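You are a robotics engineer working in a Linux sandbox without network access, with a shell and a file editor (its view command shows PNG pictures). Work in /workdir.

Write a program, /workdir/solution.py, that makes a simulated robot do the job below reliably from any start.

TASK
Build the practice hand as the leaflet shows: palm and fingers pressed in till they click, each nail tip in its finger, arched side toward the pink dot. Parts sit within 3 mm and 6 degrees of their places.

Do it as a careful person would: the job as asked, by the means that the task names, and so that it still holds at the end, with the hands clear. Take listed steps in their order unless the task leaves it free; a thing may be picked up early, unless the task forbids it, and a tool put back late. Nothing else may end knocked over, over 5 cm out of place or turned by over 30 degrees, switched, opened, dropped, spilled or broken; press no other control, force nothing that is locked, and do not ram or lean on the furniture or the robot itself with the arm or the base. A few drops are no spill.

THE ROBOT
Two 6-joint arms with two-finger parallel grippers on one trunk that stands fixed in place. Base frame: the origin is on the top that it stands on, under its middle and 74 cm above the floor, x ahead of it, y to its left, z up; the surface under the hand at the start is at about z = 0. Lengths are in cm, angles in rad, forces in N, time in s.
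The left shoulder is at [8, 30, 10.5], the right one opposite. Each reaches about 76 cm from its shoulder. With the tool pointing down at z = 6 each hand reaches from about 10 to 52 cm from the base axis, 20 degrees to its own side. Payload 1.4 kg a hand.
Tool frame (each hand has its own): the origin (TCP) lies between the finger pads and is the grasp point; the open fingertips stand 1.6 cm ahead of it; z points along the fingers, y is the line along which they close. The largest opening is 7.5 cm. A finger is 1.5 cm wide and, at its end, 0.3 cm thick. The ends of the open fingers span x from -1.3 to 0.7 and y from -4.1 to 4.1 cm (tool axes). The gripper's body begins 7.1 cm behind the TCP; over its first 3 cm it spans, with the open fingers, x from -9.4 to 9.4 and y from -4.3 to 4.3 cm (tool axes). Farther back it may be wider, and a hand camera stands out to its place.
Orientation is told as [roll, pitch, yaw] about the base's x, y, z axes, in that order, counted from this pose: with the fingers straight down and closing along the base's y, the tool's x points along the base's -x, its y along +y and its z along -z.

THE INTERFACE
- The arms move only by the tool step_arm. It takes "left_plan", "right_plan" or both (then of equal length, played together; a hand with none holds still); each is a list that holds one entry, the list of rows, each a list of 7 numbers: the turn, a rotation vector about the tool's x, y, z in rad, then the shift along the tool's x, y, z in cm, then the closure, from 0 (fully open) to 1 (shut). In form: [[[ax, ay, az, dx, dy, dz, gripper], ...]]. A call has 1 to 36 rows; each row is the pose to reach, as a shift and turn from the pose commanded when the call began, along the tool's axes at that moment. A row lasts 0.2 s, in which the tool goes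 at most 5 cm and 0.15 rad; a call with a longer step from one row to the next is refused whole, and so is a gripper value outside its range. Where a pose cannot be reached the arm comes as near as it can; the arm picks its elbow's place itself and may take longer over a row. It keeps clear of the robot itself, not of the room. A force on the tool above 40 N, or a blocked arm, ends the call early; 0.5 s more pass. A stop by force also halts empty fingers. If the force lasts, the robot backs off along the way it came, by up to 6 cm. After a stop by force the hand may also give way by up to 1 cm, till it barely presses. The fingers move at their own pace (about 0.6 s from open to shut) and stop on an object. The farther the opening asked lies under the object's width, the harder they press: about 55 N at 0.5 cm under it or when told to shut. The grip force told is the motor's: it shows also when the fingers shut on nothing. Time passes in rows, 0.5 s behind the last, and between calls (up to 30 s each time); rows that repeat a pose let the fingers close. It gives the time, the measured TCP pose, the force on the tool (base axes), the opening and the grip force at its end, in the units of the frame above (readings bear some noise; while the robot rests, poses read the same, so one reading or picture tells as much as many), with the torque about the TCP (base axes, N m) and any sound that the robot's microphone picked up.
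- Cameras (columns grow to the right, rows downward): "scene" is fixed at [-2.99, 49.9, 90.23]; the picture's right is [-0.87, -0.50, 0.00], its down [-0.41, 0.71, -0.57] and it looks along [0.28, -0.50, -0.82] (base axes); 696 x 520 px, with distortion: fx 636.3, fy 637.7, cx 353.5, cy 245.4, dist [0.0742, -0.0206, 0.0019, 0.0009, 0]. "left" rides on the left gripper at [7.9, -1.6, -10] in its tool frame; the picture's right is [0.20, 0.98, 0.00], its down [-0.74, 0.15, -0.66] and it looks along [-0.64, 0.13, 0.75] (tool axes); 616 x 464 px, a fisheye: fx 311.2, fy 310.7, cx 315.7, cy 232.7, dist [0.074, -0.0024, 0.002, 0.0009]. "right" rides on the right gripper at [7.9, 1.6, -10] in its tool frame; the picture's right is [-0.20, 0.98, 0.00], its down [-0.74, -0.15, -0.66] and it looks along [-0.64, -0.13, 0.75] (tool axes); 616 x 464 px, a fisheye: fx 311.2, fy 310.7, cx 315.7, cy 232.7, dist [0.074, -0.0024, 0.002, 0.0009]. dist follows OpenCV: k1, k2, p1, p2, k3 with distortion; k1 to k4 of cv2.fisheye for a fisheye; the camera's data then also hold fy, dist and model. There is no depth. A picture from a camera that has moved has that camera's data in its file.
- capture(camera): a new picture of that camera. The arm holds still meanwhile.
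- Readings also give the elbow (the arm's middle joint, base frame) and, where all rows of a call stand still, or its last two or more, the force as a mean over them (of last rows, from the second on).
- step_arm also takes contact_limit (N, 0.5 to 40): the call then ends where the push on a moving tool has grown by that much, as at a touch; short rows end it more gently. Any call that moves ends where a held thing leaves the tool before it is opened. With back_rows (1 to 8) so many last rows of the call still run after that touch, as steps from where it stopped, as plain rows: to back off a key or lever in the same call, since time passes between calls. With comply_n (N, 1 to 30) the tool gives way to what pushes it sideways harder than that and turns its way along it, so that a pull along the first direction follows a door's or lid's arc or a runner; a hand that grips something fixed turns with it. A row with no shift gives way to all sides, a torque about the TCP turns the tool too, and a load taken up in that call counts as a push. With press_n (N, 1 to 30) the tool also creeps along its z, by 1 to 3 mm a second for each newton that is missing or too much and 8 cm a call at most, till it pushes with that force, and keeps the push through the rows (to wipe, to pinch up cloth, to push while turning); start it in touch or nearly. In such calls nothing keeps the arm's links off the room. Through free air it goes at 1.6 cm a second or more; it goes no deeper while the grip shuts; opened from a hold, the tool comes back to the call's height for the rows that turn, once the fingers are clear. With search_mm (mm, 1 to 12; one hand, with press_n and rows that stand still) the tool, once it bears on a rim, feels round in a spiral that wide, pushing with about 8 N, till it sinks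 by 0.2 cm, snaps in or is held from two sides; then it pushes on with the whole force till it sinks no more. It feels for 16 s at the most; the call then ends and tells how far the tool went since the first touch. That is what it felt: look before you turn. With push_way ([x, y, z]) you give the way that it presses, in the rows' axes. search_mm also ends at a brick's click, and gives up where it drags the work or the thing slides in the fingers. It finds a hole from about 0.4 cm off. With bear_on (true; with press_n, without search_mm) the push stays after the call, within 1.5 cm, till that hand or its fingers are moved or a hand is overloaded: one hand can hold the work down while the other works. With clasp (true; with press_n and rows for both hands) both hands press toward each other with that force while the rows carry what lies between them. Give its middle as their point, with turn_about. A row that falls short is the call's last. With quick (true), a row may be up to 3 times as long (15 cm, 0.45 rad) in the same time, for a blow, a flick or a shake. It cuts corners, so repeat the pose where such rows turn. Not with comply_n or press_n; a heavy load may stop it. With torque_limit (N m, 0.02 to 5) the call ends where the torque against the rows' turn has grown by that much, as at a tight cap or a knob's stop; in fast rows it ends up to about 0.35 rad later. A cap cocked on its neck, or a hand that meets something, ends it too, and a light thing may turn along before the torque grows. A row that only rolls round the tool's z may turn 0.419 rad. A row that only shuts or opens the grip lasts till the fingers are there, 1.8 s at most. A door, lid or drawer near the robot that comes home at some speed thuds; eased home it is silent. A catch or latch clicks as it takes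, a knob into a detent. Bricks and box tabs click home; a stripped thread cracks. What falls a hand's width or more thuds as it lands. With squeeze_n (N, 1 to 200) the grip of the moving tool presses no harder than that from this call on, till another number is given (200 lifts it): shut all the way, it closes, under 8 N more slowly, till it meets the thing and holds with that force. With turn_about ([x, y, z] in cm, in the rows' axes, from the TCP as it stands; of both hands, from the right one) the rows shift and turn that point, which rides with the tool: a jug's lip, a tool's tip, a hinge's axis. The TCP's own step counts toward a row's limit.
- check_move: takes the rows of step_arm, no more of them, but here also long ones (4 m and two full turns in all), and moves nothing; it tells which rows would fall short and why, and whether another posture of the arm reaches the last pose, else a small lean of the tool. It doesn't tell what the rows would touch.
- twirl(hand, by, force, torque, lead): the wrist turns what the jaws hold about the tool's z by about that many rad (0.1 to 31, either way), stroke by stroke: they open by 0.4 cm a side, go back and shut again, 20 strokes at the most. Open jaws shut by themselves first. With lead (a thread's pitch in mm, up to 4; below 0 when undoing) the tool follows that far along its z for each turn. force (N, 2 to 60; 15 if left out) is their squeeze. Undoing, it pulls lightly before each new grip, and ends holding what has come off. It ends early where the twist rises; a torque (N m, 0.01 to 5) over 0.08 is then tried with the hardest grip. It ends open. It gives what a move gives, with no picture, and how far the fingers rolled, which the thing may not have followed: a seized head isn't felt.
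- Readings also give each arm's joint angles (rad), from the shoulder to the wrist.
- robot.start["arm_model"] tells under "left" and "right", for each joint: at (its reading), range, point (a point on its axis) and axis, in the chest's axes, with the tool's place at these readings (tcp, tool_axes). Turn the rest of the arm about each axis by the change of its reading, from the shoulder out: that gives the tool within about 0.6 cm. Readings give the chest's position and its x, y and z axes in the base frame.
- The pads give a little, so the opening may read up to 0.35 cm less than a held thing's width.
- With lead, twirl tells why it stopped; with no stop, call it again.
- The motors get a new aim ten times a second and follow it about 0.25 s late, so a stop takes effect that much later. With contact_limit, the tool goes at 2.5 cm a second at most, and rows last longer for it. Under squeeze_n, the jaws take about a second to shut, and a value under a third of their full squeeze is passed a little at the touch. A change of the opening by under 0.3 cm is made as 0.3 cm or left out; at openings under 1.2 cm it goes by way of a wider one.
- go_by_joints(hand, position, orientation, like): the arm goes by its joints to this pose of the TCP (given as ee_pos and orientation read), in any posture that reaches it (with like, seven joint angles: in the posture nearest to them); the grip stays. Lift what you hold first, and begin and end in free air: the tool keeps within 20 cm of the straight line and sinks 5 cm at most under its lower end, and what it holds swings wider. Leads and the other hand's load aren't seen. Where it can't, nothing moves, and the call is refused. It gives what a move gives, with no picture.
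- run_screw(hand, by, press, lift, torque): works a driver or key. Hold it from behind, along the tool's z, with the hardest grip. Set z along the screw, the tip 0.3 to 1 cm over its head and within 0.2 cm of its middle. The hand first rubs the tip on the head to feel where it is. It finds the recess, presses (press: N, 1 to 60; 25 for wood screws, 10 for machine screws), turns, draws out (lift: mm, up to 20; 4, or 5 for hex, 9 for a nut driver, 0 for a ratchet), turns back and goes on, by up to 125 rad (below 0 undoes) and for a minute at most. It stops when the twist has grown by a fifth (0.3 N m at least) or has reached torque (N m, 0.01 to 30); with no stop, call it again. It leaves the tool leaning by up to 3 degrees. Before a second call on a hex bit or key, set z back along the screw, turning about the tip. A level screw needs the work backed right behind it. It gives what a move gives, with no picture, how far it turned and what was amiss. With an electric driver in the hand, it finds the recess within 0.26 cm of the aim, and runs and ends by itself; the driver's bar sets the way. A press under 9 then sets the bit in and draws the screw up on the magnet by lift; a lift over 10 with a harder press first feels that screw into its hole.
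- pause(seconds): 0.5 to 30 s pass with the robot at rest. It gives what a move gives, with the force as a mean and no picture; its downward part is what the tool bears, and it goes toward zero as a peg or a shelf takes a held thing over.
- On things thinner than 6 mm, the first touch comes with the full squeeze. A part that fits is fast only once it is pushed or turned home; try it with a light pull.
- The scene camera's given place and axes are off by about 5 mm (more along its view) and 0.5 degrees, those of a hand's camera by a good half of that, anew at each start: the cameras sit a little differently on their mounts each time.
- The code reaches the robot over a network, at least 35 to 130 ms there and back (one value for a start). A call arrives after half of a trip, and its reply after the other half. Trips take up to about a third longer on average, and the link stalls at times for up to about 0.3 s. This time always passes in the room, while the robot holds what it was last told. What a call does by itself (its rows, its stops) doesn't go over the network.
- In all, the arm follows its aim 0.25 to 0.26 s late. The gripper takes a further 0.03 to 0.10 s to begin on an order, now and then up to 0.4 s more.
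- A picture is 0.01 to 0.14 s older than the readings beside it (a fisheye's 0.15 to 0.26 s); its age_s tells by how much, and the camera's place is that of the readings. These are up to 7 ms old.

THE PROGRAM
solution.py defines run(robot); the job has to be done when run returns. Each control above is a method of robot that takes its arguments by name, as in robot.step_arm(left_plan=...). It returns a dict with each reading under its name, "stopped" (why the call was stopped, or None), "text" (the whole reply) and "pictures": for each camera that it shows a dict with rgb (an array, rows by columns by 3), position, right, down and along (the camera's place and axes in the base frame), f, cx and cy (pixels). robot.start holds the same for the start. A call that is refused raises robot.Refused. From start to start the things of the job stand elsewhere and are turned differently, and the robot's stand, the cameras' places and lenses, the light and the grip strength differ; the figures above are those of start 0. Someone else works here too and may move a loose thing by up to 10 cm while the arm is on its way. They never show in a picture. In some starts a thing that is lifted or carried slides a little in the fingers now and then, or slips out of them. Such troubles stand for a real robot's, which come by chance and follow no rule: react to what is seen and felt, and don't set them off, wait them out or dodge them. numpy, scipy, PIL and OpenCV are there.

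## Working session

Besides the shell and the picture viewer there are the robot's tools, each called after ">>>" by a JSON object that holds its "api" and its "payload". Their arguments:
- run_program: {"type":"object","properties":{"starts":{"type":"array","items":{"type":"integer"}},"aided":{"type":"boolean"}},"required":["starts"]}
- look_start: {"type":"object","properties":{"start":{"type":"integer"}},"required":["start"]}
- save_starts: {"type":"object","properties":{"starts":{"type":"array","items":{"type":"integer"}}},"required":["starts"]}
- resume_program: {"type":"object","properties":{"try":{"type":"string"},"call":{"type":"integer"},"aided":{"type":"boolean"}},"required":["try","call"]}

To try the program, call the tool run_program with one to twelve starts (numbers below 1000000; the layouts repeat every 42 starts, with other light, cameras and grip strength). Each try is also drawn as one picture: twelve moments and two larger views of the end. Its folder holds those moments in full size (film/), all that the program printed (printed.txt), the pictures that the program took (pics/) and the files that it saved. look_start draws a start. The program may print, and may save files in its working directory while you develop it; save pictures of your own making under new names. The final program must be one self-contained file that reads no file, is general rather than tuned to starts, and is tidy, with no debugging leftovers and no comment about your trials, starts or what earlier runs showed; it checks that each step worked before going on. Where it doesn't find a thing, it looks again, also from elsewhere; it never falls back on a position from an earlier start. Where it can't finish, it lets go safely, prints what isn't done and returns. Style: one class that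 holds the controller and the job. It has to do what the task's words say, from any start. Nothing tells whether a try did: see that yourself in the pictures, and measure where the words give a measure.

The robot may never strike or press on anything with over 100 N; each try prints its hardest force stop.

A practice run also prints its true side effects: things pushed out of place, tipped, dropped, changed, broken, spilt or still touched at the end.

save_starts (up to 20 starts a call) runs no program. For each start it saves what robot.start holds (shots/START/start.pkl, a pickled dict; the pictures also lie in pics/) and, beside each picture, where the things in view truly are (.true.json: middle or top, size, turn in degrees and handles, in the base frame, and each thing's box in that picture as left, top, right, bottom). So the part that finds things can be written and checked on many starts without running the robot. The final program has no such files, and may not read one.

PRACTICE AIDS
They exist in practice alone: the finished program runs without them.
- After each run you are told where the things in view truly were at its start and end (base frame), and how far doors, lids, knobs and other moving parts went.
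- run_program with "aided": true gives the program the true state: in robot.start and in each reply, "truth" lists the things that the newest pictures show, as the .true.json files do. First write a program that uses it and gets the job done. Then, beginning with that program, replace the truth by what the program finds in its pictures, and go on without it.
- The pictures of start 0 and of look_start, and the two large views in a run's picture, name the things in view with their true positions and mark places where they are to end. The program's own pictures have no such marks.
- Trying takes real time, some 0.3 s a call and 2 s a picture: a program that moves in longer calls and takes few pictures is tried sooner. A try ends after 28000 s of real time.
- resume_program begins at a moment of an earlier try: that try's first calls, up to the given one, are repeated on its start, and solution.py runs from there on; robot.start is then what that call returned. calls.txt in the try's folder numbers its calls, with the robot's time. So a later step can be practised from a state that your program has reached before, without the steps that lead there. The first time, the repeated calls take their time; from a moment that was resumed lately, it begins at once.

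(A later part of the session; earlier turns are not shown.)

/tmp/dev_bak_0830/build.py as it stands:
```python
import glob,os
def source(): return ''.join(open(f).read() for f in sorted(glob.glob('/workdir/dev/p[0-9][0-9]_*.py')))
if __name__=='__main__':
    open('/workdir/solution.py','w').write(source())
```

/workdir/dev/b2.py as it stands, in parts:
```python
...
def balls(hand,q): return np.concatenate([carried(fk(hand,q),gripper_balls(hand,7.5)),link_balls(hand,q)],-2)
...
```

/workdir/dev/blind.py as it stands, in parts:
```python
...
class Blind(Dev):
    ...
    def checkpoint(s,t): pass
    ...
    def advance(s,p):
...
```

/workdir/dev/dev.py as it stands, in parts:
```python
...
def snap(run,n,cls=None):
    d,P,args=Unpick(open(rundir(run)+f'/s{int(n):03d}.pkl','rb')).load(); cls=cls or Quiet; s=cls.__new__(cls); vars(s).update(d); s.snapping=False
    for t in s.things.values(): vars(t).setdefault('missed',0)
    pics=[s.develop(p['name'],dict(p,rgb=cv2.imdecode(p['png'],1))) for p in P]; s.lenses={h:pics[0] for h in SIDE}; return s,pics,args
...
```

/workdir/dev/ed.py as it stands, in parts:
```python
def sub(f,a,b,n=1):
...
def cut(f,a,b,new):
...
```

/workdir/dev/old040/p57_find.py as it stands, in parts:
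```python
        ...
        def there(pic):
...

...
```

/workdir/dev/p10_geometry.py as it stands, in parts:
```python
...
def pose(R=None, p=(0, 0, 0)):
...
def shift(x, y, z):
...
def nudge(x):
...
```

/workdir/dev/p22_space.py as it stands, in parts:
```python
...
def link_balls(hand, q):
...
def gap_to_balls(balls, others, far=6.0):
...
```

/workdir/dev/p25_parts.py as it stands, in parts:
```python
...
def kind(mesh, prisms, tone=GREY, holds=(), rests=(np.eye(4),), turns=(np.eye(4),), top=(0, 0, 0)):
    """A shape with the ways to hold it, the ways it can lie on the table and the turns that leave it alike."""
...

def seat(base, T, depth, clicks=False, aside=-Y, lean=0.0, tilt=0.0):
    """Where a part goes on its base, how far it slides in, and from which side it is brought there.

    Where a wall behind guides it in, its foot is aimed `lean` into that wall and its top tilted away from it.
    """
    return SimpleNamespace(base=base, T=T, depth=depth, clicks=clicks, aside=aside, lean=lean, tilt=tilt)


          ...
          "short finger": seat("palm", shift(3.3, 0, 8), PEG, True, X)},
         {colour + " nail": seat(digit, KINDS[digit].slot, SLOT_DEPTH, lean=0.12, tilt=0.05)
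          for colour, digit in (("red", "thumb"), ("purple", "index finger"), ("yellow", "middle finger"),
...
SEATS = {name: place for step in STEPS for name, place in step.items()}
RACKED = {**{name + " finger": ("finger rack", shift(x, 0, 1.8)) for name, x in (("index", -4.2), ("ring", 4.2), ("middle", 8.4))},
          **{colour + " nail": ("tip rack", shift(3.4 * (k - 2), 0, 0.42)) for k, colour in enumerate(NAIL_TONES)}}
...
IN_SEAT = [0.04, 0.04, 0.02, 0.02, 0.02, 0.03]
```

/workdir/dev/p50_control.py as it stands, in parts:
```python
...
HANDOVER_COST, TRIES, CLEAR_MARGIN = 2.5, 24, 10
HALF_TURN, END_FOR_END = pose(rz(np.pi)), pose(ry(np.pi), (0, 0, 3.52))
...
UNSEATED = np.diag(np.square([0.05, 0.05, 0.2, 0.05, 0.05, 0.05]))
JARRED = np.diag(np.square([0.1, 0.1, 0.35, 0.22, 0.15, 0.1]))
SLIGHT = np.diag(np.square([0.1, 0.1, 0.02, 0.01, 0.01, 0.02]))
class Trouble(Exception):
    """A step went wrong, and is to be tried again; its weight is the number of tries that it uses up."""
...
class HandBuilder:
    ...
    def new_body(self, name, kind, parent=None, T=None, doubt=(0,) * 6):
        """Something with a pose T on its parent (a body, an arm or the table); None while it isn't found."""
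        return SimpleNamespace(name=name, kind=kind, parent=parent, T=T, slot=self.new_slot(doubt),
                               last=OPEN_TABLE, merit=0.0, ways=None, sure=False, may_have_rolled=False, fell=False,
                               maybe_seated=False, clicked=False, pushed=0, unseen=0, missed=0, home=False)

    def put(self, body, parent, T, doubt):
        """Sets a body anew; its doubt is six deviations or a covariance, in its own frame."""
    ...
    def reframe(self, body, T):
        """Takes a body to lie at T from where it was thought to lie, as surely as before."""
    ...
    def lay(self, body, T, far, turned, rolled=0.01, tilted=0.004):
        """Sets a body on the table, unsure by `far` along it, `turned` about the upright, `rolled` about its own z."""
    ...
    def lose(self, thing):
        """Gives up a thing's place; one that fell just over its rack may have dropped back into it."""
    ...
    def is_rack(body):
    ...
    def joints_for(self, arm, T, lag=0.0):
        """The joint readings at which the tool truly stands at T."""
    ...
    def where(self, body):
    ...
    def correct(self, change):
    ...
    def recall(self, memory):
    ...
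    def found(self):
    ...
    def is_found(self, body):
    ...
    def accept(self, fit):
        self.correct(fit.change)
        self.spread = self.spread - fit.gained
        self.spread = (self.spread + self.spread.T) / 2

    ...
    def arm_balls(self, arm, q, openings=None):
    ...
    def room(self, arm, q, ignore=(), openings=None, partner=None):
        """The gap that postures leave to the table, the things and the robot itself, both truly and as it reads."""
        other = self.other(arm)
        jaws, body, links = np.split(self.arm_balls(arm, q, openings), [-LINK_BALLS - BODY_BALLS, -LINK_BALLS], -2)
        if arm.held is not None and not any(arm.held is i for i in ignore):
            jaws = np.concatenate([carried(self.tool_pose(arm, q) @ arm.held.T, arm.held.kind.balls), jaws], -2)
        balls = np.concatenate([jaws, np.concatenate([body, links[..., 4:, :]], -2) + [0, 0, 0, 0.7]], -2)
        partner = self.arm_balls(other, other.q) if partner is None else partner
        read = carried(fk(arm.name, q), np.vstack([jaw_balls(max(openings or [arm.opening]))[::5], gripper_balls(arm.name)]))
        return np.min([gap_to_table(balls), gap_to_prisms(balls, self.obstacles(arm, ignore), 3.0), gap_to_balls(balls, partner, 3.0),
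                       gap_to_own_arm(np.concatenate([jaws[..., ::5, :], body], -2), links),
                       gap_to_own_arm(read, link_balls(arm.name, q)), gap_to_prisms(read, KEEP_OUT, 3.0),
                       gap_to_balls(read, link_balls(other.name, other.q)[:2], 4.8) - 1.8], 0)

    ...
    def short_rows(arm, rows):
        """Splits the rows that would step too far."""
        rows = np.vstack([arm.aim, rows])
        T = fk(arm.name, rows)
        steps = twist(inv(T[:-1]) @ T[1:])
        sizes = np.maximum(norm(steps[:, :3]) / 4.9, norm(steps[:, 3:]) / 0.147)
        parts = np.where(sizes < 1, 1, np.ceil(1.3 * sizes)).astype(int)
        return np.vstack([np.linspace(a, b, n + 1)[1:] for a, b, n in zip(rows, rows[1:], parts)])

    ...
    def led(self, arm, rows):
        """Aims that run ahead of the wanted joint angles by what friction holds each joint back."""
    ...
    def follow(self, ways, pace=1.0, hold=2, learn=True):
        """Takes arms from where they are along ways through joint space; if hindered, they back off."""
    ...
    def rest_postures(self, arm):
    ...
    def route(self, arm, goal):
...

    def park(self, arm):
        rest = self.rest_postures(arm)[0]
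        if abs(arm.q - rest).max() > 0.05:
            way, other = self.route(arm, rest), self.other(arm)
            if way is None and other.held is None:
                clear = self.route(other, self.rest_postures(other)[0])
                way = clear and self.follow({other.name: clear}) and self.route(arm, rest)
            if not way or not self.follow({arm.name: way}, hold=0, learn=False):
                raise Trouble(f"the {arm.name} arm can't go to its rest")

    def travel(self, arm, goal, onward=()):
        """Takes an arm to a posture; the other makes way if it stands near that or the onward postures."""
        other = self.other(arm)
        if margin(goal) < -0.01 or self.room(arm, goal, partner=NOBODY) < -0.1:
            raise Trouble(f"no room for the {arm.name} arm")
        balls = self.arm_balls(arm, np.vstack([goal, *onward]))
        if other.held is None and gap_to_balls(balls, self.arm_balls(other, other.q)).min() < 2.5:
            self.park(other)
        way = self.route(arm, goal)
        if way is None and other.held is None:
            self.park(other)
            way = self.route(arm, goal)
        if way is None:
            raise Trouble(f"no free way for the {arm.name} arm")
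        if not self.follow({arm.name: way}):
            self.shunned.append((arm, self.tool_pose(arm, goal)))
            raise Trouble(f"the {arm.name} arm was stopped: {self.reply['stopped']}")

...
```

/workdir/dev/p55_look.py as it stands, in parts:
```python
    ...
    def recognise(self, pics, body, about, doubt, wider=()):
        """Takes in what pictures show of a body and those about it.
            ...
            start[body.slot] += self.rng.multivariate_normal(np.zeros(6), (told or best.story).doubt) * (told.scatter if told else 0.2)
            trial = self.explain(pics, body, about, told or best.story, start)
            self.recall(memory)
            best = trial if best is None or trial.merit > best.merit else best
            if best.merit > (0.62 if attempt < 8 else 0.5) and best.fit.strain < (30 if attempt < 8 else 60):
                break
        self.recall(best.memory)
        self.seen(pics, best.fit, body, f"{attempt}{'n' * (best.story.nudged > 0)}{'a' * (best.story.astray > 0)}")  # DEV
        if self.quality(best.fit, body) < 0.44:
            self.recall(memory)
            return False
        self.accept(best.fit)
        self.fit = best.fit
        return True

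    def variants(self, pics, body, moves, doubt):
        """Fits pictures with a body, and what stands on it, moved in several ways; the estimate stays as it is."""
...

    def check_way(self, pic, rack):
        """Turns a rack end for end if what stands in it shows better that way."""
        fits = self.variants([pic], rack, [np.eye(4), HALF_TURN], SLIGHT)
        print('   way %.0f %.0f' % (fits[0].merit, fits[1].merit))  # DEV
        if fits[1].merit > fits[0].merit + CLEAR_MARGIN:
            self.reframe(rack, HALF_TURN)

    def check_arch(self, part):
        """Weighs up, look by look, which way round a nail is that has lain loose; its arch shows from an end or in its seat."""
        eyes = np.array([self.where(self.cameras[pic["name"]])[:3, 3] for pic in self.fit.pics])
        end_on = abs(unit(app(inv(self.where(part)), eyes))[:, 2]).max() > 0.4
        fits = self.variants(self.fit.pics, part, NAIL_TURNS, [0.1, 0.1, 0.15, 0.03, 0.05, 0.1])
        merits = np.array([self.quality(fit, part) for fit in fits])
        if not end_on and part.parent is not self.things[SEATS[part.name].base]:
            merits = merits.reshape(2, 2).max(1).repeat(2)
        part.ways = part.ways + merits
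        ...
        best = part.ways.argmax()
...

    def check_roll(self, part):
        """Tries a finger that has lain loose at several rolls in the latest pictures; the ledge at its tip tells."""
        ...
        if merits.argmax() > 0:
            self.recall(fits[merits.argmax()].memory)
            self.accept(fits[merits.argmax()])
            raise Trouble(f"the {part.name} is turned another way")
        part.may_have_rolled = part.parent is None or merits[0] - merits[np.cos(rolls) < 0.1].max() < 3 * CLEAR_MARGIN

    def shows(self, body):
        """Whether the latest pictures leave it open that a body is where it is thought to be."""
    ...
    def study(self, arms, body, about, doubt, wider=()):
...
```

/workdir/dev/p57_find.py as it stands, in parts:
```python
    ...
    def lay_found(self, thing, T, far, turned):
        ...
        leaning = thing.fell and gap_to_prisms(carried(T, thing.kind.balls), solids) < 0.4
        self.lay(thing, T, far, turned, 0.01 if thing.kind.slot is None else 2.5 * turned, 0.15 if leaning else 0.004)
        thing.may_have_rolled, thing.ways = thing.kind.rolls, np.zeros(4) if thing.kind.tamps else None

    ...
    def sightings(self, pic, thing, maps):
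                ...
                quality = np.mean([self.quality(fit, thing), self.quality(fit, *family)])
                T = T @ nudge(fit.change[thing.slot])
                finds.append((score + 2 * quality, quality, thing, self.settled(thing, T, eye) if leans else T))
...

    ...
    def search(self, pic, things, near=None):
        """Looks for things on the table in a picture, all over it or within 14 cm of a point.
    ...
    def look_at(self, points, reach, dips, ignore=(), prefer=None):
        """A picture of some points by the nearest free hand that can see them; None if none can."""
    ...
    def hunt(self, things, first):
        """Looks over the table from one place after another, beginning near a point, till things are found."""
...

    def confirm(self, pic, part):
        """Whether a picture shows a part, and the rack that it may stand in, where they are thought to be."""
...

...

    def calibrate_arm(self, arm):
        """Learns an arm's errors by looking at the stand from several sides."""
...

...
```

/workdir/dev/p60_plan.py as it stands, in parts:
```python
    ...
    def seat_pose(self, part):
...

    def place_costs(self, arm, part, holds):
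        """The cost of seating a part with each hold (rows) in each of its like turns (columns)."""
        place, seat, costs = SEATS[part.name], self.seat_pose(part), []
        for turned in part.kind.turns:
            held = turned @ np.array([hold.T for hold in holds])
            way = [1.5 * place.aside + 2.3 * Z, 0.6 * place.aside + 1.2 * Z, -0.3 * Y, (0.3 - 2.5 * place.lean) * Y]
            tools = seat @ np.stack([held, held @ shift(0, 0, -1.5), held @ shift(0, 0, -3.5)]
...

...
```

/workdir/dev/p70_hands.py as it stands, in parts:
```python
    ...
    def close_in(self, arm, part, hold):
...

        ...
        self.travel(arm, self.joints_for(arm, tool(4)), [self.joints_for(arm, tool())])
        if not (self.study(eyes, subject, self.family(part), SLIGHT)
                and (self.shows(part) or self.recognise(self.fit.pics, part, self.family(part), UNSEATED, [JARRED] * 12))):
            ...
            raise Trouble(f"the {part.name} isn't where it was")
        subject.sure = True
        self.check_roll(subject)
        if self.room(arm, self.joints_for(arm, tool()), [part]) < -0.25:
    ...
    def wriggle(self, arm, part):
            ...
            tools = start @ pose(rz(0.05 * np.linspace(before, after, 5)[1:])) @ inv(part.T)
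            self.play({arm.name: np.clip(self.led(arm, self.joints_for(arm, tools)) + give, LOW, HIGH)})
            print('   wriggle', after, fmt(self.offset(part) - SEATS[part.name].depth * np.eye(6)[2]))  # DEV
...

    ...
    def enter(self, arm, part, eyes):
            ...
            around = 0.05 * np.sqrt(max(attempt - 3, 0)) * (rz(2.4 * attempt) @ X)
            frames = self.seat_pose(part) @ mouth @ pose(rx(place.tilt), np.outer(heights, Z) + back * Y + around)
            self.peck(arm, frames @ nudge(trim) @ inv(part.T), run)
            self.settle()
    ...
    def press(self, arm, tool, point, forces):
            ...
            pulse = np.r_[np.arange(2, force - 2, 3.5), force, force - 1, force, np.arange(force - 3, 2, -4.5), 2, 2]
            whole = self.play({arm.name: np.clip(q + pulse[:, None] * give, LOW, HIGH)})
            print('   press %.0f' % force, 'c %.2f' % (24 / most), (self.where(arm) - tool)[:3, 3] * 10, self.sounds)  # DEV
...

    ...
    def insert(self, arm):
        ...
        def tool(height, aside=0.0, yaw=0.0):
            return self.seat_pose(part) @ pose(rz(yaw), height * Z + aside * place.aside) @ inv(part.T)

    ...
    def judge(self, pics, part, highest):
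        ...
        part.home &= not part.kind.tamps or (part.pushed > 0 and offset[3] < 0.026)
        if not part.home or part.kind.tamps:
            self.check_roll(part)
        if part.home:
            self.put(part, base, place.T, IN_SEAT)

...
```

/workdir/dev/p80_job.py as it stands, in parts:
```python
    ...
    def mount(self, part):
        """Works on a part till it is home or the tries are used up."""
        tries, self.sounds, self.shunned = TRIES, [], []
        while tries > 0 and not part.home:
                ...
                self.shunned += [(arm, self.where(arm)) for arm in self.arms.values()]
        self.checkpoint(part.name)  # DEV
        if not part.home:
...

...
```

```bash
cd /workdir/dev; for r in 233 235 237; do echo $r; grep -h "RES red 1.00\|pick red" /workdir/runs/049_start$r/log.txt | head -9 | cut -c1-100; done; for f in /workdir/runs/0{33,34,35,37,40,45,47}_*/log.txt; do awk -v f=$f '/^pick red nail/{e=($0 ~ /y \[ ?-?1\. /); n=0} /^== /{e=0} e&&/peck [1-9]/{n++; if(n==1) print substr(f,15,12), $0}' $f; done | sed -E 's/ +/ /g' | cut -c1-130
```

```text
233
pick red nail left 3.8 tool z [ 0.     0.342 -0.94 ] y [-1.  0.  0.]
RES red 1.00 tilt 0 dy -0.7 dr 0.5 False ( -1.2  -1.2  -0.1|-7.5  0.9 -0.9)
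RES red 1.00 tilt 1 dy -0.7 dr 0.5 False ( -0.3  -0.4  -0.1|-4.2 -0.1 -0.6)
RES red 1.00 tilt 1 dy -0.1 dr -1.5 True (  0.3   0.5  -7.5| 0.7  0.0 -0.3)
RES red 1.00 tilt 0 dy -0.1 dr -1.5 False (  0.7   0.5  -1.8|-1.8 -0.4 -0.2)
RES red 1.00 tilt 0 dy 0.3 dr -0.2 False (  0.1  -1.1  -0.1|-7.2 -0.1 -1.5)
RES red 1.00 tilt 1 dy 0.3 dr -0.2 False (  1.1   0.9  -1.4| 1.5 -0.3 -1.3)
RES red 1.00 tilt 1 dy 0.6 dr -1.4 False (  0.8   0.8  -1.9| 0.6 -0.3 -0.5)
pick red nail left 15.5 tool z [-0.208  0.978  0.   ] y [ 0.  0. -1.]
235
pick red nail left 4.0 tool z [ 0.     0.342 -0.94 ] y [-1.  0.  0.]
RES red 1.00 tilt 0 dy 1.2 dr -1.1 False ( -0.9  -1.8   0.3|-9.0  0.8 -0.3)
RES red 1.00 tilt 1 dy 1.2 dr -1.1 False ( -1.1  -1.7   0.0|-8.7  0.4 -0.8)
RES red 1.00 tilt 1 dy -0.7 dr 1.0 False (  0.4  -1.5  -0.1|-7.8  0.3 -0.7)
RES red 1.00 tilt 0 dy -0.7 dr 1.0 True ( -0.1   0.0  -4.6| 0.7 -0.1 -0.6)
RES red 1.00 tilt 0 dy 0.7 dr 1.1 False (  0.4   0.1  -2.7|-1.3  0.3 -0.5)
pick red nail left 15.0 tool z [-0.208  0.978  0.   ] y [ 0.  0. -1.]
237
pick red nail left 4.2 tool z [ 0.     0.5   -0.866] y [-1.  0.  0.]
RES red 1.00 tilt 0 dy -0.8 dr -0.3 False (  0.6  -0.8   0.1|-5.5 -0.6 -1.2)
RES red 1.00 tilt 1 dy -0.8 dr -0.3 True (  0.3   0.1  -6.3| 1.2  0.2  0.4)
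RES red 1.00 tilt 1 dy -0.3 dr 0.2 False (  0.2  -1.7  -0.1|-8.5  0.9 -0.5)
RES red 1.00 tilt 0 dy -0.3 dr 0.2 True ( -0.5   0.4  -3.3| 0.0 -0.0 -0.3)
RES red 1.00 tilt 0 dy -1.0 dr -0.3 False ( -0.8  -0.0  -2.3| 0.0 -0.4 -0.2)
RES red 1.00 tilt 1 dy -1.0 dr -0.3 False (  1.8  -1.6  -0.2|-1.9 -0.9 -1.0)
RES red 1.00 tilt 1 dy 1.1 dr 0.4 False (  1.5   1.3  -0.9| 2.5 -0.7 -0.3)
RES red 1.00 tilt 0 dy 1.1 dr 0.4 False (  0.9   0.5  -1.8|-0.6 -0.6 -1.7)
033_start49/ peck 1 miss ( 0.2 0.2 0.5|-0.3 0.0 0.0) off ( 0.4 0.3 -6.0|-0.5 -0.2 0.0)
033_start55/ peck 1 miss ( 0.1 0.7 1.8| 0.1 0.2 -0.1) off ( 0.1 0.7 -4.6|-0.4 0.0 -0.0)
034_start100 peck 1 miss ( -0.1 0.1 -1.4|-0.5 0.1 0.0) off ( -0.0 0.2 -7.8|-0.6 0.1 -0.5)
034_start99/ peck 1 miss ( 0.8 0.6 2.1|-0.0 0.2 -0.2) off ( 0.5 0.2 -4.5|-0.6 0.3 -0.9)
037_start118 peck 1 miss ( -0.5 1.0 -0.7|-0.3 0.1 -0.2) off ( -0.2 1.0 -7.1|-0.4 -0.1 -0.3)
040_start139 peck 1 miss ( -0.3 0.1 -0.3| 0.1 -0.4 0.1) off ( 0.2 -0.4 -6.9|-1.6 -0.8 -0.5)
040_start149 peck 1 miss ( -0.6 -0.0 -0.9|-0.0 -0.2 0.2) off ( -0.5 -0.1 -7.3|-0.1 -0.3 0.1)
045_start141 peck 1 miss ( 0.7 0.0 -1.2|-0.4 -0.0 -0.1) off ( 0.4 0.1 -7.8|-0.2 0.2 -0.2)
047_start223 peck 1 miss ( -0.1 0.4 0.8|-0.3 -0.2 -0.0) off ( 0.2 0.4 -5.8|-0.3 -0.4 -0.0)
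047_start225 peck 1 miss ( 0.3 0.5 -0.6| 0.0 -0.1 -0.0) off ( 0.1 0.6 -7.2| 0.0 0.0 -0.7)
047_start226 peck 1 miss ( 0.4 2.2 6.3| 1.1 -0.4 -0.0) off ( -0.1 0.2 -0.5|-1.3 0.7 0.9)
```

```bash
cd /workdir/dev; sed -n '/def enter/,/def press/p' old047/p70_hands.py; grep -n "lean=" old047/p25_parts.py; for r in 233 235 237 239; do grep -B5 -m1 "RES red" /workdir/runs/049_start$r/log.txt | grep -v look| cut -c1-130; done; grep -A8 "^pick red nail" /workdir/runs/047_start223/log.txt >/dev/null; for r in 223 225; do awk '/^pick red/{f=1} /^== /{f=0} f&&/peck/' /workdir/runs/047_start$r/log.txt; done
```

```text
    def enter(self, arm, part, eyes):
        """Pecks at a seat till the part is in its mouth, correcting by sight after each stroke."""
        place, trim, aloft = SEATS[part.name], np.zeros(6), True
        about = self.family(self.things[place.base])
        mouth = shift(0, 0, place.depth)
        run = self.run_up(arm, self.seat_pose(part) @ mouth, inv(part.T), place.aside)
        for attempt in range(10):
            heights, front = ((0.8, 0.4), 2 * place.lean) if aloft else ((0.25, -0.65), 0)
            around = 0.05 * np.sqrt(max(attempt - 3, 0)) * (rz(2.4 * attempt) @ X)
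            frames = self.seat_pose(part) @ mouth @ pose(None, np.outer(heights, Z) - front * Y + around)
            self.peck(arm, frames @ nudge(trim) @ shift(0, 0 if aloft else place.lean, 0) @ inv(part.T), run)
            self.settle()
            miss = twist(inv(frames[1]) @ self.where(part))
            self.recognise([self.capture(eye.name) for eye in eyes], part, about, self.in_hand(part))
            offset = self.offset(part) - twist(mouth)
            print('   peck', attempt, 'miss', fmt(miss), 'off', fmt(offset))  # DEV
            if not aloft and not self.is_in(part) and offset[2] < -0.06 and norm(offset[:2]) < 0.15:
                self.wriggle(arm, part)
            if self.is_in(part):
                return
            if offset[2] > (1.6 if aloft else 0.6) or norm(trim[:3]) > 2.5 or (aloft and attempt == 3):
                break
            trim -= 0.7 * miss * (1 if aloft else np.array([1, 1, 0, 0, 0, 0.5]))
            aloft &= norm(miss[:3]) > 0.5
        self.glide(arm, shift(0, 0, 2.5) @ self.where(arm))
        self.things["stand"].sure &= place.base != "stand"
        raise Trouble(f"the {part.name} doesn't go into its place")

    def press(self, arm, tool, point, forces):
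112:def digit_kind(length, lean=0.0):
171:def seat(base, T, depth, clicks=False, aside=-Y, lean=0.0):
174:    return SimpleNamespace(base=base, T=T, depth=depth, clicks=clicks, aside=aside, lean=lean)
187:         {colour + " nail": seat(digit, KINDS[digit].slot, SLOT_DEPTH, lean=0.12)
   peck 0 miss (  0.3  -0.2  -0.6| 0.1 -0.2 -0.0) off (  1.0  -2.9   3.2| 0.4 -0.4  0.4)
   peck 1 miss ( -0.7   0.6   5.9| 1.5  0.2  0.1) off ( -1.2  -1.2  -0.1|-7.5  0.9 -0.9)
RES red 1.00 tilt 0 dy -0.7 dr 0.5 False ( -1.2  -1.2  -0.1|-7.5  0.9 -0.9)
   peck 0 miss (  0.9  -0.3  -1.2|-0.1  0.1 -0.3) off (  1.4  -3.0   3.0|-0.0 -0.2 -0.2)
   peck 1 miss ( -0.3   0.3   6.5|-0.6 -0.4  0.0) off ( -0.9  -1.8   0.3|-9.0  0.8 -0.3)
RES red 1.00 tilt 0 dy 1.2 dr -1.1 False ( -0.9  -1.8   0.3|-9.0  0.8 -0.3)
   peck 0 miss (  0.2  -0.9  -1.8|-0.2  0.0  0.0) off (  0.1  -2.9   2.3| 0.1  0.1  0.4)
   peck 1 miss (  0.6   0.6   6.6| 0.3 -0.6 -0.1) off (  0.6  -0.8   0.1|-5.5 -0.6 -1.2)
RES red 1.00 tilt 0 dy -0.8 dr -0.3 False (  0.6  -0.8   0.1|-5.5 -0.6 -1.2)
   peck 0 miss (  1.0   0.0  -1.0|-0.3 -0.0 -0.2) off (  1.3  -2.7   2.7|-0.3 -0.1 -0.9)
   peck 1 miss ( -0.4   1.5   5.7| 1.8 -0.5 -0.1) off ( -0.7  -1.0  -0.1|-6.1  1.2 -0.8)
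RES red 1.00 tilt 0 dy -0.1 dr 1.0 False ( -0.7  -1.0  -0.1|-6.1  1.2 -0.8)
   peck 0 miss ( -0.4   0.3  -0.1| 0.0  0.1  0.1) off ( -0.4  -1.5   4.0| 1.0 -0.1  0.0)
   peck 1 miss ( -0.1   0.4   0.8|-0.3 -0.2 -0.0) off (  0.2   0.4  -5.8|-0.3 -0.4 -0.0)
   peck 0 miss (  1.2   1.1  -1.1|-0.2 -0.0 -0.2) off (  1.5  -1.7   2.9| 0.3 -0.1 -0.9)
   peck 1 miss (  0.3   0.5  -0.6| 0.0 -0.1 -0.0) off (  0.1   0.6  -7.2| 0.0  0.0 -0.7)
```

```bash
cd /workdir/dev; mkdir -p old049; cp p*.py old049/; cat > e.py <<'E'
from ed import *
# entry: no tilt, room check, adaptive side
sub('p25_parts.py','aside=-Y, lean=0.0, tilt=0.0):','aside=-Y, lean=0.0):')
sub('p25_parts.py','its foot is aimed `lean` into that wall and its top tilted away from it.','its foot is aimed `lean` into that wall.')
sub('p25_parts.py','lean=lean, tilt=tilt)','lean=lean)')
sub('p25_parts.py','lean=0.12, tilt=0.05)','lean=0.12)')
sub('p70_hands.py','''pose(rx(place.tilt), np.outer(heights, Z) + back * Y + around)
''','''pose(None, np.outer(heights, Z) + back * Y + around)
            if self.room(arm, self.joints_for(arm, frames[1] @ inv(part.T)), [part], None, NOBODY) < -0.15:
                break
''')
sub('p70_hands.py','inv(part.T), place.aside)','inv(part.T), self.free_side(part))')
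sub('p70_hands.py','aside * place.aside)','aside * self.free_side(part))')
sub('p60_plan.py','''        place, seat, costs = SEATS[part.name], self.seat_pose(part), []
''','''        place, seat, aside, costs = SEATS[part.name], self.seat_pose(part), self.free_side(part), []
''')
sub('p60_plan.py','way = [1.5 * place.aside + 2.3 * Z, 0.6 * place.aside + 1.2 * Z,','way = [1.5 * aside + 2.3 * Z, 0.6 * aside + 1.2 * Z,')
sub('p60_plan.py','''    def place_costs(''','''    def free_side(self, part):
        """The side from which a part is brought to its seat: the front, if a neighbour stands on its own side."""
        place = SEATS[part.name]
        neighbours = [t for t in self.found() if t.parent is self.things[place.base] and t is not part]
        return -Y if any(0 < (t.T - place.T)[:3, 3] @ place.aside < 3 for t in neighbours) else place.aside

    def place_costs(''')
# racks
sub('p50_control.py','merit=0.0, ways=None, sure=False,','merit=0.0, ways=None, pointing=np.zeros(3), sure=False,')
sub('p50_control.py','JARRED = np.diag(np.square([0.1, 0.1, 0.35, 0.22, 0.15, 0.1]))',
 'LEANS = np.array([shift(0, 0, 0.9) @ pose(rx(lean), rx(lean) @ Z * (min(abs(lean), 0.6) - 0.9))\n                  for lean in np.linspace(-0.9, 0.9, 13)])  # of a nail in its rack')
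cut('p55_look.py','    def check_way(','    def check_arch(','''    def check_way(self, rack):
        """Weighs up, look by look, which end of a rack is which, by what stands in it."""
        fits = self.variants(self.fit.pics, rack, [np.eye(4), HALF_TURN], SLIGHT)
        print('   way %.0f %.0f' % (fits[0].merit, fits[1].merit))  # DEV
        rack.pointing = rack.pointing + (fits[0].merit - fits[1].merit) * rack.T[:3, 0]
        if rack.pointing @ rack.T[:3, 0] < 0:
            self.reframe(rack, HALF_TURN)
            raise Trouble(f"the {rack.name} is the other way round", 0.3)

    def check_lean(self, part):
        """Tries a part that shows badly in its rack at several leans, as a jolt may leave it."""
        quality = self.quality(self.fit, part)
        if quality < 0.6:
            moves = inv(part.T) @ RACKED[part.name][1] @ (LEANS if part.kind.tamps else LEANS[6:7])
            fits = self.variants(self.fit.pics, part, moves, [0.1, 0.08, 0.25, 0.08, 0.08, 0.08])
            best = max(fits, key=lambda fit: self.quality(fit, part) - 0.005 * fit.strain)
            print('   lean %.2f %.2f' % (quality, self.quality(best, part)))  # DEV
            if self.quality(best, part) > max(quality + 0.05, 0.5):
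                self.adopt(best)

''')
sub('p55_look.py','''        self.accept(best.fit)
        self.fit = best.fit
        return True
''','''        self.accept(best.fit)
        return True
''')
sub('p55_look.py','''        if self.quality(best.fit, body) < 0.44:
''','''        if self.quality(best.fit, body) < (0.44 if best.merit > 0.15 else 0.62):
''')
sub('p55_look.py','''            self.recall(fits[merits.argmax()].memory)
            self.accept(fits[merits.argmax()])
''','''            self.adopt(fits[merits.argmax()])
''')
sub('p55_look.py','''    def check_way(''','''    def adopt(self, variant):
        self.recall(variant.memory)
        self.accept(variant)

    def check_way(''')
sub('p50_control.py','''        self.correct(fit.change)
        self.spread = self.spread - fit.gained
''','''        self.correct(fit.change)
        self.fit, self.spread = fit, self.spread - fit.gained
''')
cut('p57_find.py','    def confirm(','    def calibrate_arm(','''    def find(self, thing, attempt):
        """Looks down on a thing that lies on the table, after a hunt for it if it is lost; tells whether it showed."""
        if not self.is_found(thing):
            self.hunt([thing], thing.last)
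        if not self.is_found(thing):
            return False
        thing.last, along, by_its_end = thing.T[:3, 3], thing.T[:3, 2], bool(thing.kind.tamps)
        near = 16 - 3 * by_its_end + 8 * self.is_rack(thing)
        pic = self.look_at(app(thing.T, thing.kind.balls[:, :3]), (near, near + 8 + 3 * (attempt + by_its_end)), (0.6, 1.4),
                           self.family(thing), lambda ways: by_its_end * (2 * abs(ways @ along) - 0.3 * ways @ along))
        if pic is None:
            return False
        twins = [t for t in self.things.values() if t.parent is None and t is not thing and t.kind.slot is not None]
        self.search(pic, [thing] + twins * (thing.kind.slot is not None and not thing.fell), thing.last)
        return self.is_found(thing) and self.recognise([pic], thing, self.family(thing), SLIGHT)

    def shows_in_rack(self, part):
        """Takes a look from the side at the rack that a part is thought to stand in."""
        family = self.family(part)
        points = np.vstack([app(self.where(thing), thing.kind.balls[:, :3]) for thing in [part] + family])
        pic = self.look_at(points, (16, 24), (0.35, 0.8), family)
        if pic is None or not self.recognise([pic], part.parent, family, SLIGHT):
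            return False
        self.check_way(part.parent)
        self.check_lean(part)
        return self.quality(self.fit, part) > 0.44

    def locate(self, part):
        """Makes sure of a part's place from near by, and hunts for it if it isn't there."""
        misses = 0
        for attempt in range(6):
            root = part.parent or part
            if not self.find(root, attempt):
                if not self.is_found(root) and attempt > 1:
                    break
            elif part is root or self.shows_in_rack(part):
                root.sure = True
                return self.check_roll(part)
            elif misses == 1:
                self.lose(part)
            else:
                misses += 1
        if part.T is None and part.name in RACKED:  # the next try looks in its rack once more
            rack, T = RACKED[part.name]
            self.put(part, self.things[rack], T, IN_SEAT)
            part.parent.sure = False
        raise Trouble(f"the {part.name} wasn't found", 5)

''')
sub('p57_find.py','''        self.lay(thing, T, far, turned, 0.01''','''        T = T @ HALF_TURN if T[:3, 0] @ thing.pointing < 0 else T
        self.lay(thing, T, far, turned, 0.01''')
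sub('p57_find.py','T = T @ nudge(fit.change[thing.slot])','T = thing.T @ nudge(fit.change[thing.slot])')
cut('p70_hands.py','''        if not (self.study(eyes, subject''','''        subject.sure = True''','''        subject.sure = self.study(eyes, subject, self.family(part), SLIGHT)
        if subject.sure and subject is not part:
            self.check_way(subject)
            self.check_lean(part)
        if not (subject.sure and self.shows(part)):
            subject.sure = False
            raise Trouble(f"the {part.name} isn't where it was")
''')
sub('p70_hands.py','''        subject.sure = True
        self.check_roll(subject)''','''        self.check_roll(subject)''')
sub('p70_hands.py','''        if not part.home or part.kind.tamps:
            self.check_roll(part)''','''        if not part.home or part.kind.tamps:
            part.may_have_rolled |= part.kind.rolls and part.pushed > 0  # the wrong way round, a finger doesn't click
            self.check_roll(part)''')
# moving
sub('p50_control.py','rows = np.vstack([arm.aim, rows])','rows = np.vstack([arm.aim, np.clip(rows, LOW, HIGH)])')
sub('p70_hands.py','np.clip(self.led(arm, self.joints_for(arm, tools)) + give, LOW, HIGH)','self.led(arm, self.joints_for(arm, tools)) + give')
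sub('p70_hands.py','np.clip(q + pulse[:, None] * give, LOW, HIGH)','q + pulse[:, None] * give')
sub('p50_control.py','''        partner = self.arm_balls(other, other.q) if partner is None else partner
''','''        beside = link_balls(other.name, other.q)[:LINK_BALLS if partner is None else 2]
        beside[:2, 3] += 1.8
        partner = self.arm_balls(other, other.q) if partner is None else partner
''')
sub('p50_control.py','gap_to_balls(read, link_balls(other.name, other.q)[:2], 4.8) - 1.8], 0)','gap_to_balls(read, beside, 3.0)], 0)')
cut('p50_control.py','    def park(','    def travel(','''    def retire(self, arm):
        """Takes an arm to its rest; tells whether it got there."""
        rest = self.rest_postures(arm)[0]
        if abs(arm.q - rest).max() < 0.05:
            return True
        way = self.route(arm, rest)
        return way is not None and self.follow({arm.name: way}, hold=0, learn=False)

    def park(self, arm):
        other = self.other(arm)
        if not (self.retire(arm) or other.held is None and self.retire(other) and self.retire(arm)):
            raise Trouble(f"the {arm.name} arm can't go to its rest")

''')
cut('p80_job.py','''        tries, self.sounds''','''        self.checkpoint(part.name)''','''        tries, troubles, self.sounds, self.shunned = TRIES, [], [], []
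        while tries > 0 and not part.home:
            tries -= 1
            try:
                if len(troubles) > 2 and len(set(troubles[-3:])) == 1:  # stuck: both arms start afresh
                    troubles, self.things["stand"].sure = [], False
                    for hand in ("left", "right", "left"):
                        self.retire(self.arms[hand])
                self.advance(part)
            except Trouble as trouble:
                print(f"{part.name}: {trouble}")
                tries -= trouble.weight - 1
                troubles.append(str(trouble))
                self.shunned += [(arm, self.where(arm)) for arm in self.arms.values()]
''')
sub('dev.py',"vars(t).setdefault('missed',0)","vars(t).setdefault('missed',0); vars(t).setdefault('pointing',np.zeros(3))")
E
python e.py; grep -n "JARRED\|confirm\|place.tilt\|self.fit\b" p*.py; cat lib.py | head -20; cat mock.py blind.py | head -70
```

```text
p50_control.py:49:        self.sounds, self.fit = [], None
p50_control.py:222:        self.fit, self.spread = fit, self.spread - fit.gained
p55_look.py:137:        fits = self.variants(self.fit.pics, rack, [np.eye(4), HALF_TURN], SLIGHT)
p55_look.py:146:        quality = self.quality(self.fit, part)
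p55_look.py:149:            fits = self.variants(self.fit.pics, part, moves, [0.1, 0.08, 0.25, 0.08, 0.08, 0.08])
p55_look.py:157:        eyes = np.array([self.where(self.cameras[pic["name"]])[:3, 3] for pic in self.fit.pics])
p55_look.py:159:        fits = self.variants(self.fit.pics, part, NAIL_TURNS, [0.1, 0.1, 0.15, 0.03, 0.05, 0.1])
p55_look.py:178:        fits = self.variants(self.fit.pics, part, pose(rz(rolls)), [0.01, 0.01, 0.02, 0.005, 0.005, 0.25])
p55_look.py:188:        items = [item for item in self.fit.items if item.body is body]
p55_look.py:189:        return sum(item.count for item in items) < 40 or self.quality(self.fit, body) > 0.3
p57_find.py:195:        return self.quality(self.fit, part) > 0.44
import os; os.environ["OMP_NUM_THREADS"]=os.environ["OPENBLAS_NUM_THREADS"]="1"
# dev: everything of the final program plus helpers
import glob,pickle,time,sys,os
import linecache
_src=''.join(open(f).read() for f in sorted(glob.glob('/workdir/dev/p[0-9][0-9]_*.py')))
linecache.cache['all']=(len(_src),None,_src.splitlines(True),'all'); exec(compile(_src,'all','exec'))
np.set_printoptions(precision=3,suppress=True,linewidth=200)
NS=SimpleNamespace; d2r=np.pi/180
def rundir(run): return sorted(glob.glob(f"/workdir/runs/{run}*"),key=len)[0]
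def load(run,i): return pickle.load(open(rundir(run)+f'/p{i:03d}.pkl','rb'))
def sheet(ims,cols):
    h=max(i.shape[0] for i in ims); w=max(i.shape[1] for i in ims); rows=-(-len(ims)//cols); S=np.zeros((rows*h,cols*w,3),np.uint8)
    for k,i in enumerate(ims): S[k//cols*h:k//cols*h+i.shape[0],k%cols*w:k%cols*w+i.shape[1]]=i
    return S
def show(ims,cols,name='a'): cv2.imwrite(f'/workdir/out/{name}.png',sheet(ims,cols))
def draw(pic,items=(),size=400,box=None,text='',pad=12,dots=True,rad=12):
    im=(255*(pic['rgb'][:,:,::-1]/255.)**0.75).astype(np.uint8); P=[]
    for it in items:
        if it.pic is not pic and it.pic['rgb'] is not pic['rgb']: continue
        if hasattr(it,'points') and len(it.points.point): P.append((project(pic,app(it.T,it.points.local)),misfit(it,0.8)[1]))
from lib import *
import runpy
class Mock:
    class Refused(Exception): pass
    def __init__(s,n):
        s.start=pickle.load(open(f'/workdir/shots/{n}/start.pkl','rb')); s.t=0; s.w={h:7.5 for h in SIDE}; s.calls=0
        s.T={h:pose(Rotation.from_euler('xyz',s.start[h+'_orientation']).as_matrix()@DOWN,s.start[h+'_ee_pos']) for h in SIDE}
    def reply(s):
        r=dict(s.start,stopped=None,time=s.t,text=''); s.calls+=1
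        for h in SIDE: r[h+'_ee_pos']=s.T[h][:3,3].tolist(); r[h+'_orientation']=Rotation.from_matrix(s.T[h][:3,:3]@DOWN).as_euler('xyz').tolist(); r[h+'_grip_width']=s.w[h]
        return r
    def step_arm(s,**k):
        for h in SIDE:
            if h+'_plan' in k:
                R=np.array(k[h+'_plan'][0]); assert 1<=len(R)<=36 and 0<=R[:,6].min() and R[:,6].max()<=1; T=np.concatenate([[np.eye(4)],pose(rexp(R[:,:3]),R[:,3:6])]); d=twist(inv(T[:-1])@T[1:])
                assert norm(d[:,:3]).max()<5 and norm(d[:,3:]).max()<0.15,d
                assert margin(ik(h,s.T[h]@T)).min()>-0.035,ik(h,s.T[h]@T)
                s.T[h]=s.T[h]@T[-1]; s.w[h]=7.5*(1-R[-1,6]); n=len(R)
        s.t+=0.2*n+0.5; return s.reply()
    def go_by_joints(s,hand,position,orientation): s.T[hand]=pose(Rotation.from_euler('xyz',orientation).as_matrix()@DOWN,position); s.t+=1; return s.reply()
    def pause(s,seconds): s.t+=seconds; return s.reply()
    def capture(s,camera): return s.start
if __name__=='__main__':
    n=int(sys.argv[1]); os.makedirs(f'/tmp/m_start{n}',exist_ok=True); os.chdir(f'/tmp/m_start{n}'); m=Mock(n); t=time.time(); runpy.run_path('/workdir/solution.py')['run'](m); print('sim',m.t,'calls',m.calls,'cpu',time.time()-t)
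from dev import *
from mock import Mock
import io,contextlib
class Blind(Dev):
    "perfect arms and eyes: tests planning only"
    def setup(s,n):
        s.from_truth(truth(n)); s.t=0; s.width=0; s.notes=[]; s.unseen=placed([BACK_WALL],s.things['stand'].T)
        for a in s.arms.values(): a.q=a.aim=s.rest_postures(a)[0]; a.synced=True; a.friction*=1e-6; a.error*=0
        for t in s.things.values(): t.sure=True
    def play(s,aims,**o):
        for h,rows in aims.items():
            a=s.arms[h]; rows=s.short_rows(a,rows); a.q=a.aim=rows[-1]; s.t+=0.2*len(rows)+.5
            if margin(rows).min()<-0.01 and 'squeeze_n' not in o: s.notes.append('LIMIT%.2f'%margin(rows).min())
            a.opening=FULL_OPENING*(1-a.closure) if a.closure<1 else s.width
        return True
    def follow(s,ways,pace=1.0,hold=2,learn=True): return super().follow(ways,pace,hold,False)
    def grasp(s,arm,part,hold): s.width=hold.width if arm.held is None else arm.opening; return super().grasp(arm,part,hold)
    def settle(s): s.t+=.6
    def capture(s,n): s.t+=2; return {}
    def recognise(s,*a,**k): return True
    def shows(s,*a): return True
    def check_roll(s,p): pass
    def locate(s,p): p.sure=True
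    def checkpoint(s,t): pass
    def comes_along(s,*a): return False
    def match(s,*a): return NS(items=[])
    def press(s,*a): s.sounds=['snap']
    def watch(s,arm,*a,**k):
        r=super().watch(arm,*a,**k)
        if not r: s.notes.append('noeye')
        return r
    def hand_over(s,*a): s.notes.append('H'); return super().hand_over(*a)
    def push_home(s,*a): s.width=0; return super().push_home(*a)
    def tamp(s,arm,part,push): s.notes.append("t%s%.1f"%(arm.name[0],s.push_costs(arm,part,[push])[0])); return super().tamp(arm,part,push)
    def shove(s,*a): s.width=0; s.notes.append('S'); return super().shove(*a)
    def lay_down(s,*a): s.notes.append('L'); return super().lay_down(*a)
    def insert(s,arm):
        s.notes.append('%s%.1f'%(arm.name[0]+'E'*(arm.hold.cost==3),s.place_costs(arm,arm.held,[s.present_hold(arm)]).min())); return super().insert(arm)
    def advance(s,p):
        try: super().advance(p)
        except Trouble as e:
            s.notes.append('<'+str(e)[:22]+'>')
            if sum(n[0]=='<' for n in s.notes)>2: raise RuntimeError('x')
            raise
if __name__=='__main__':
  for n in map(int,sys.argv[1:]):
```

```bash
cd /workdir/dev; ls; wc -l p*.py; cat blind.py; cat whole.py; cat build.py
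```

```text
__pycache__
a1.py
a2.py
b1.py
b2.py
b3.py
b_drop.py
b_drop2.py
b_enter.py
b_flat.py
b_jam.py
bdrop.py
be.py
bl.sh
blind.py
build.py
c1.py
c2.py
c3.py
cams.pkl
col.py
ctl.py
dev.py
e.py
e1.py
e2.py
e3.py
ed.py
expl.py
f1.py
f2.py
g1.py
g2.py
g3.py
hs.py
k0.py
kin.py
kin_old.py
leaf.py
lg.py
lib.py
lp.sh
m_fing.py
m_palm.py
m_palm2.py
m_rest.py
mock.py
models.py
mv.py
n1.py
n2.py
nl.py
ns.py
ns2.py
ntl.py
nz.py
old034
old039
old040
old045
old047
old049
p10_geometry.py
p20_shapes.py
p22_space.py
p25_parts.py
p30_vision.py
p35_search.py
p50_control.py
p55_look.py
p57_find.py
p60_plan.py
p70_hands.py
p80_job.py
palm.pkl
pk.py
provoke.py
ps.py
q1.py
qd.py
qs.py
r1.py
r2.py
r3.py
rel.py
rl.py
roll.py
rs.py
s1.py
seg.sh
sf.py
sheet.py
short.pkl
sl.py
sol_v1.py
sol_v2.py
sol_v3.py
stands.json
t1.py
t2.py
t3.py
t_chain.py
t_find.py
t_lean.py
t_plan.py
thumb.pkl
tl.py
truth.py
v1.py
v2.py
v3.py
v4.py
vis.py
vs.py
vt.py
vz.py
w1.py
whole.py
why.py
ws.py
x_collide.py
yw.py
   231 p10_geometry.py
    86 p20_shapes.py
   153 p22_space.py
   198 p25_parts.py
   204 p30_vision.py
    70 p35_search.py
   455 p50_control.py
   199 p55_look.py
   259 p57_find.py
   226 p60_plan.py
   386 p70_hands.py
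    95 p80_job.py
    13 pk.py
    17 provoke.py
    20 ps.py
  2612 total
from dev import *
from mock import Mock
import io,contextlib
class Blind(Dev):
    "perfect arms and eyes: tests planning only"
    def setup(s,n):
        s.from_truth(truth(n)); s.t=0; s.width=0; s.notes=[]; s.unseen=placed([BACK_WALL],s.things['stand'].T)
        for a in s.arms.values(): a.q=a.aim=s.rest_postures(a)[0]; a.synced=True; a.friction*=1e-6; a.error*=0
        for t in s.things.values(): t.sure=True
    def play(s,aims,**o):
        for h,rows in aims.items():
            a=s.arms[h]; rows=s.short_rows(a,rows); a.q=a.aim=rows[-1]; s.t+=0.2*len(rows)+.5
            if margin(rows).min()<-0.01 and 'squeeze_n' not in o: s.notes.append('LIMIT%.2f'%margin(rows).min())
            a.opening=FULL_OPENING*(1-a.closure) if a.closure<1 else s.width
        return True
    def follow(s,ways,pace=1.0,hold=2,learn=True): return super().follow(ways,pace,hold,False)
    def grasp(s,arm,part,hold): s.width=hold.width if arm.held is None else arm.opening; return super().grasp(arm,part,hold)
    def settle(s): s.t+=.6
    def capture(s,n): s.t+=2; return {}
    def recognise(s,*a,**k): return True
    def shows(s,*a): return True
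    def check_roll(s,p): pass
    def locate(s,p): p.sure=True
    def checkpoint(s,t): pass
    def comes_along(s,*a): return False
    def match(s,*a): return NS(items=[])
    def press(s,*a): s.sounds=['snap']
    def watch(s,arm,*a,**k):
        r=super().watch(arm,*a,**k)
        if not r: s.notes.append('noeye')
        return r
    def hand_over(s,*a): s.notes.append('H'); return super().hand_over(*a)
    def push_home(s,*a): s.width=0; return super().push_home(*a)
    def tamp(s,arm,part,push): s.notes.append("t%s%.1f"%(arm.name[0],s.push_costs(arm,part,[push])[0])); return super().tamp(arm,part,push)
    def shove(s,*a): s.width=0; s.notes.append('S'); return super().shove(*a)
    def lay_down(s,*a): s.notes.append('L'); return super().lay_down(*a)
    def insert(s,arm):
        s.notes.append('%s%.1f'%(arm.name[0]+'E'*(arm.hold.cost==3),s.place_costs(arm,arm.held,[s.present_hold(arm)]).min())); return super().insert(arm)
    def advance(s,p):
        try: super().advance(p)
        except Trouble as e:
            s.notes.append('<'+str(e)[:22]+'>')
            if sum(n[0]=='<' for n in s.notes)>2: raise RuntimeError('x')
            raise
if __name__=='__main__':
  for n in map(int,sys.argv[1:]):
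    s=Blind(Mock(n)); s.setup(n); out=[]; t0=time.time()
    for step in STEPS:
        for name in step:
            p=s.things[name]; s.notes=[]
            try:
                if not s.is_found(p): raise Trouble('?')
                with contextlib.redirect_stdout(io.StringIO()): s.mount(p)
                if not p.home: raise Trouble("")
                if SEATS[name].clicks:
                    c=min(s.push_costs(a,p,p.kind.pushes).min() for a in s.arms.values())
                    if c>2.5: s.notes.append('push%.1f'%c)
            except (Trouble,RuntimeError) as e:
                s.notes.append('FAIL' if s.notes else '?'); s.put(p,s.things[SEATS[name].base],SEATS[name].T,IN_SEAT); s.shunned=[]
                for a in s.arms.values(): a.q=a.aim=s.rest_postures(a)[0]; a.held=None
            out.append(name[:2]+':'+','.join(s.notes))
    print(n,' '.join(out),'%.0f/%.0f'%(s.t,time.time()-t0),flush=True)
import sys; sys.path.insert(0,'/workdir/dev')
from dev import *
def job(robot):
    s=Dev(Counter(robot)); s.build(); s.verdict()
def run(robot):
    quiet(lambda: job(robot),8)
import glob
def source():
    s=''.join(open(f).read() for f in sorted(glob.glob('/workdir/dev/p[0-9][0-9]_*.py')))
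    return ''.join(l for l in s.splitlines(True) if not l.rstrip().endswith('# DEV'))
if __name__=='__main__':
    open('/workdir/solution.py','w').write(source())
```

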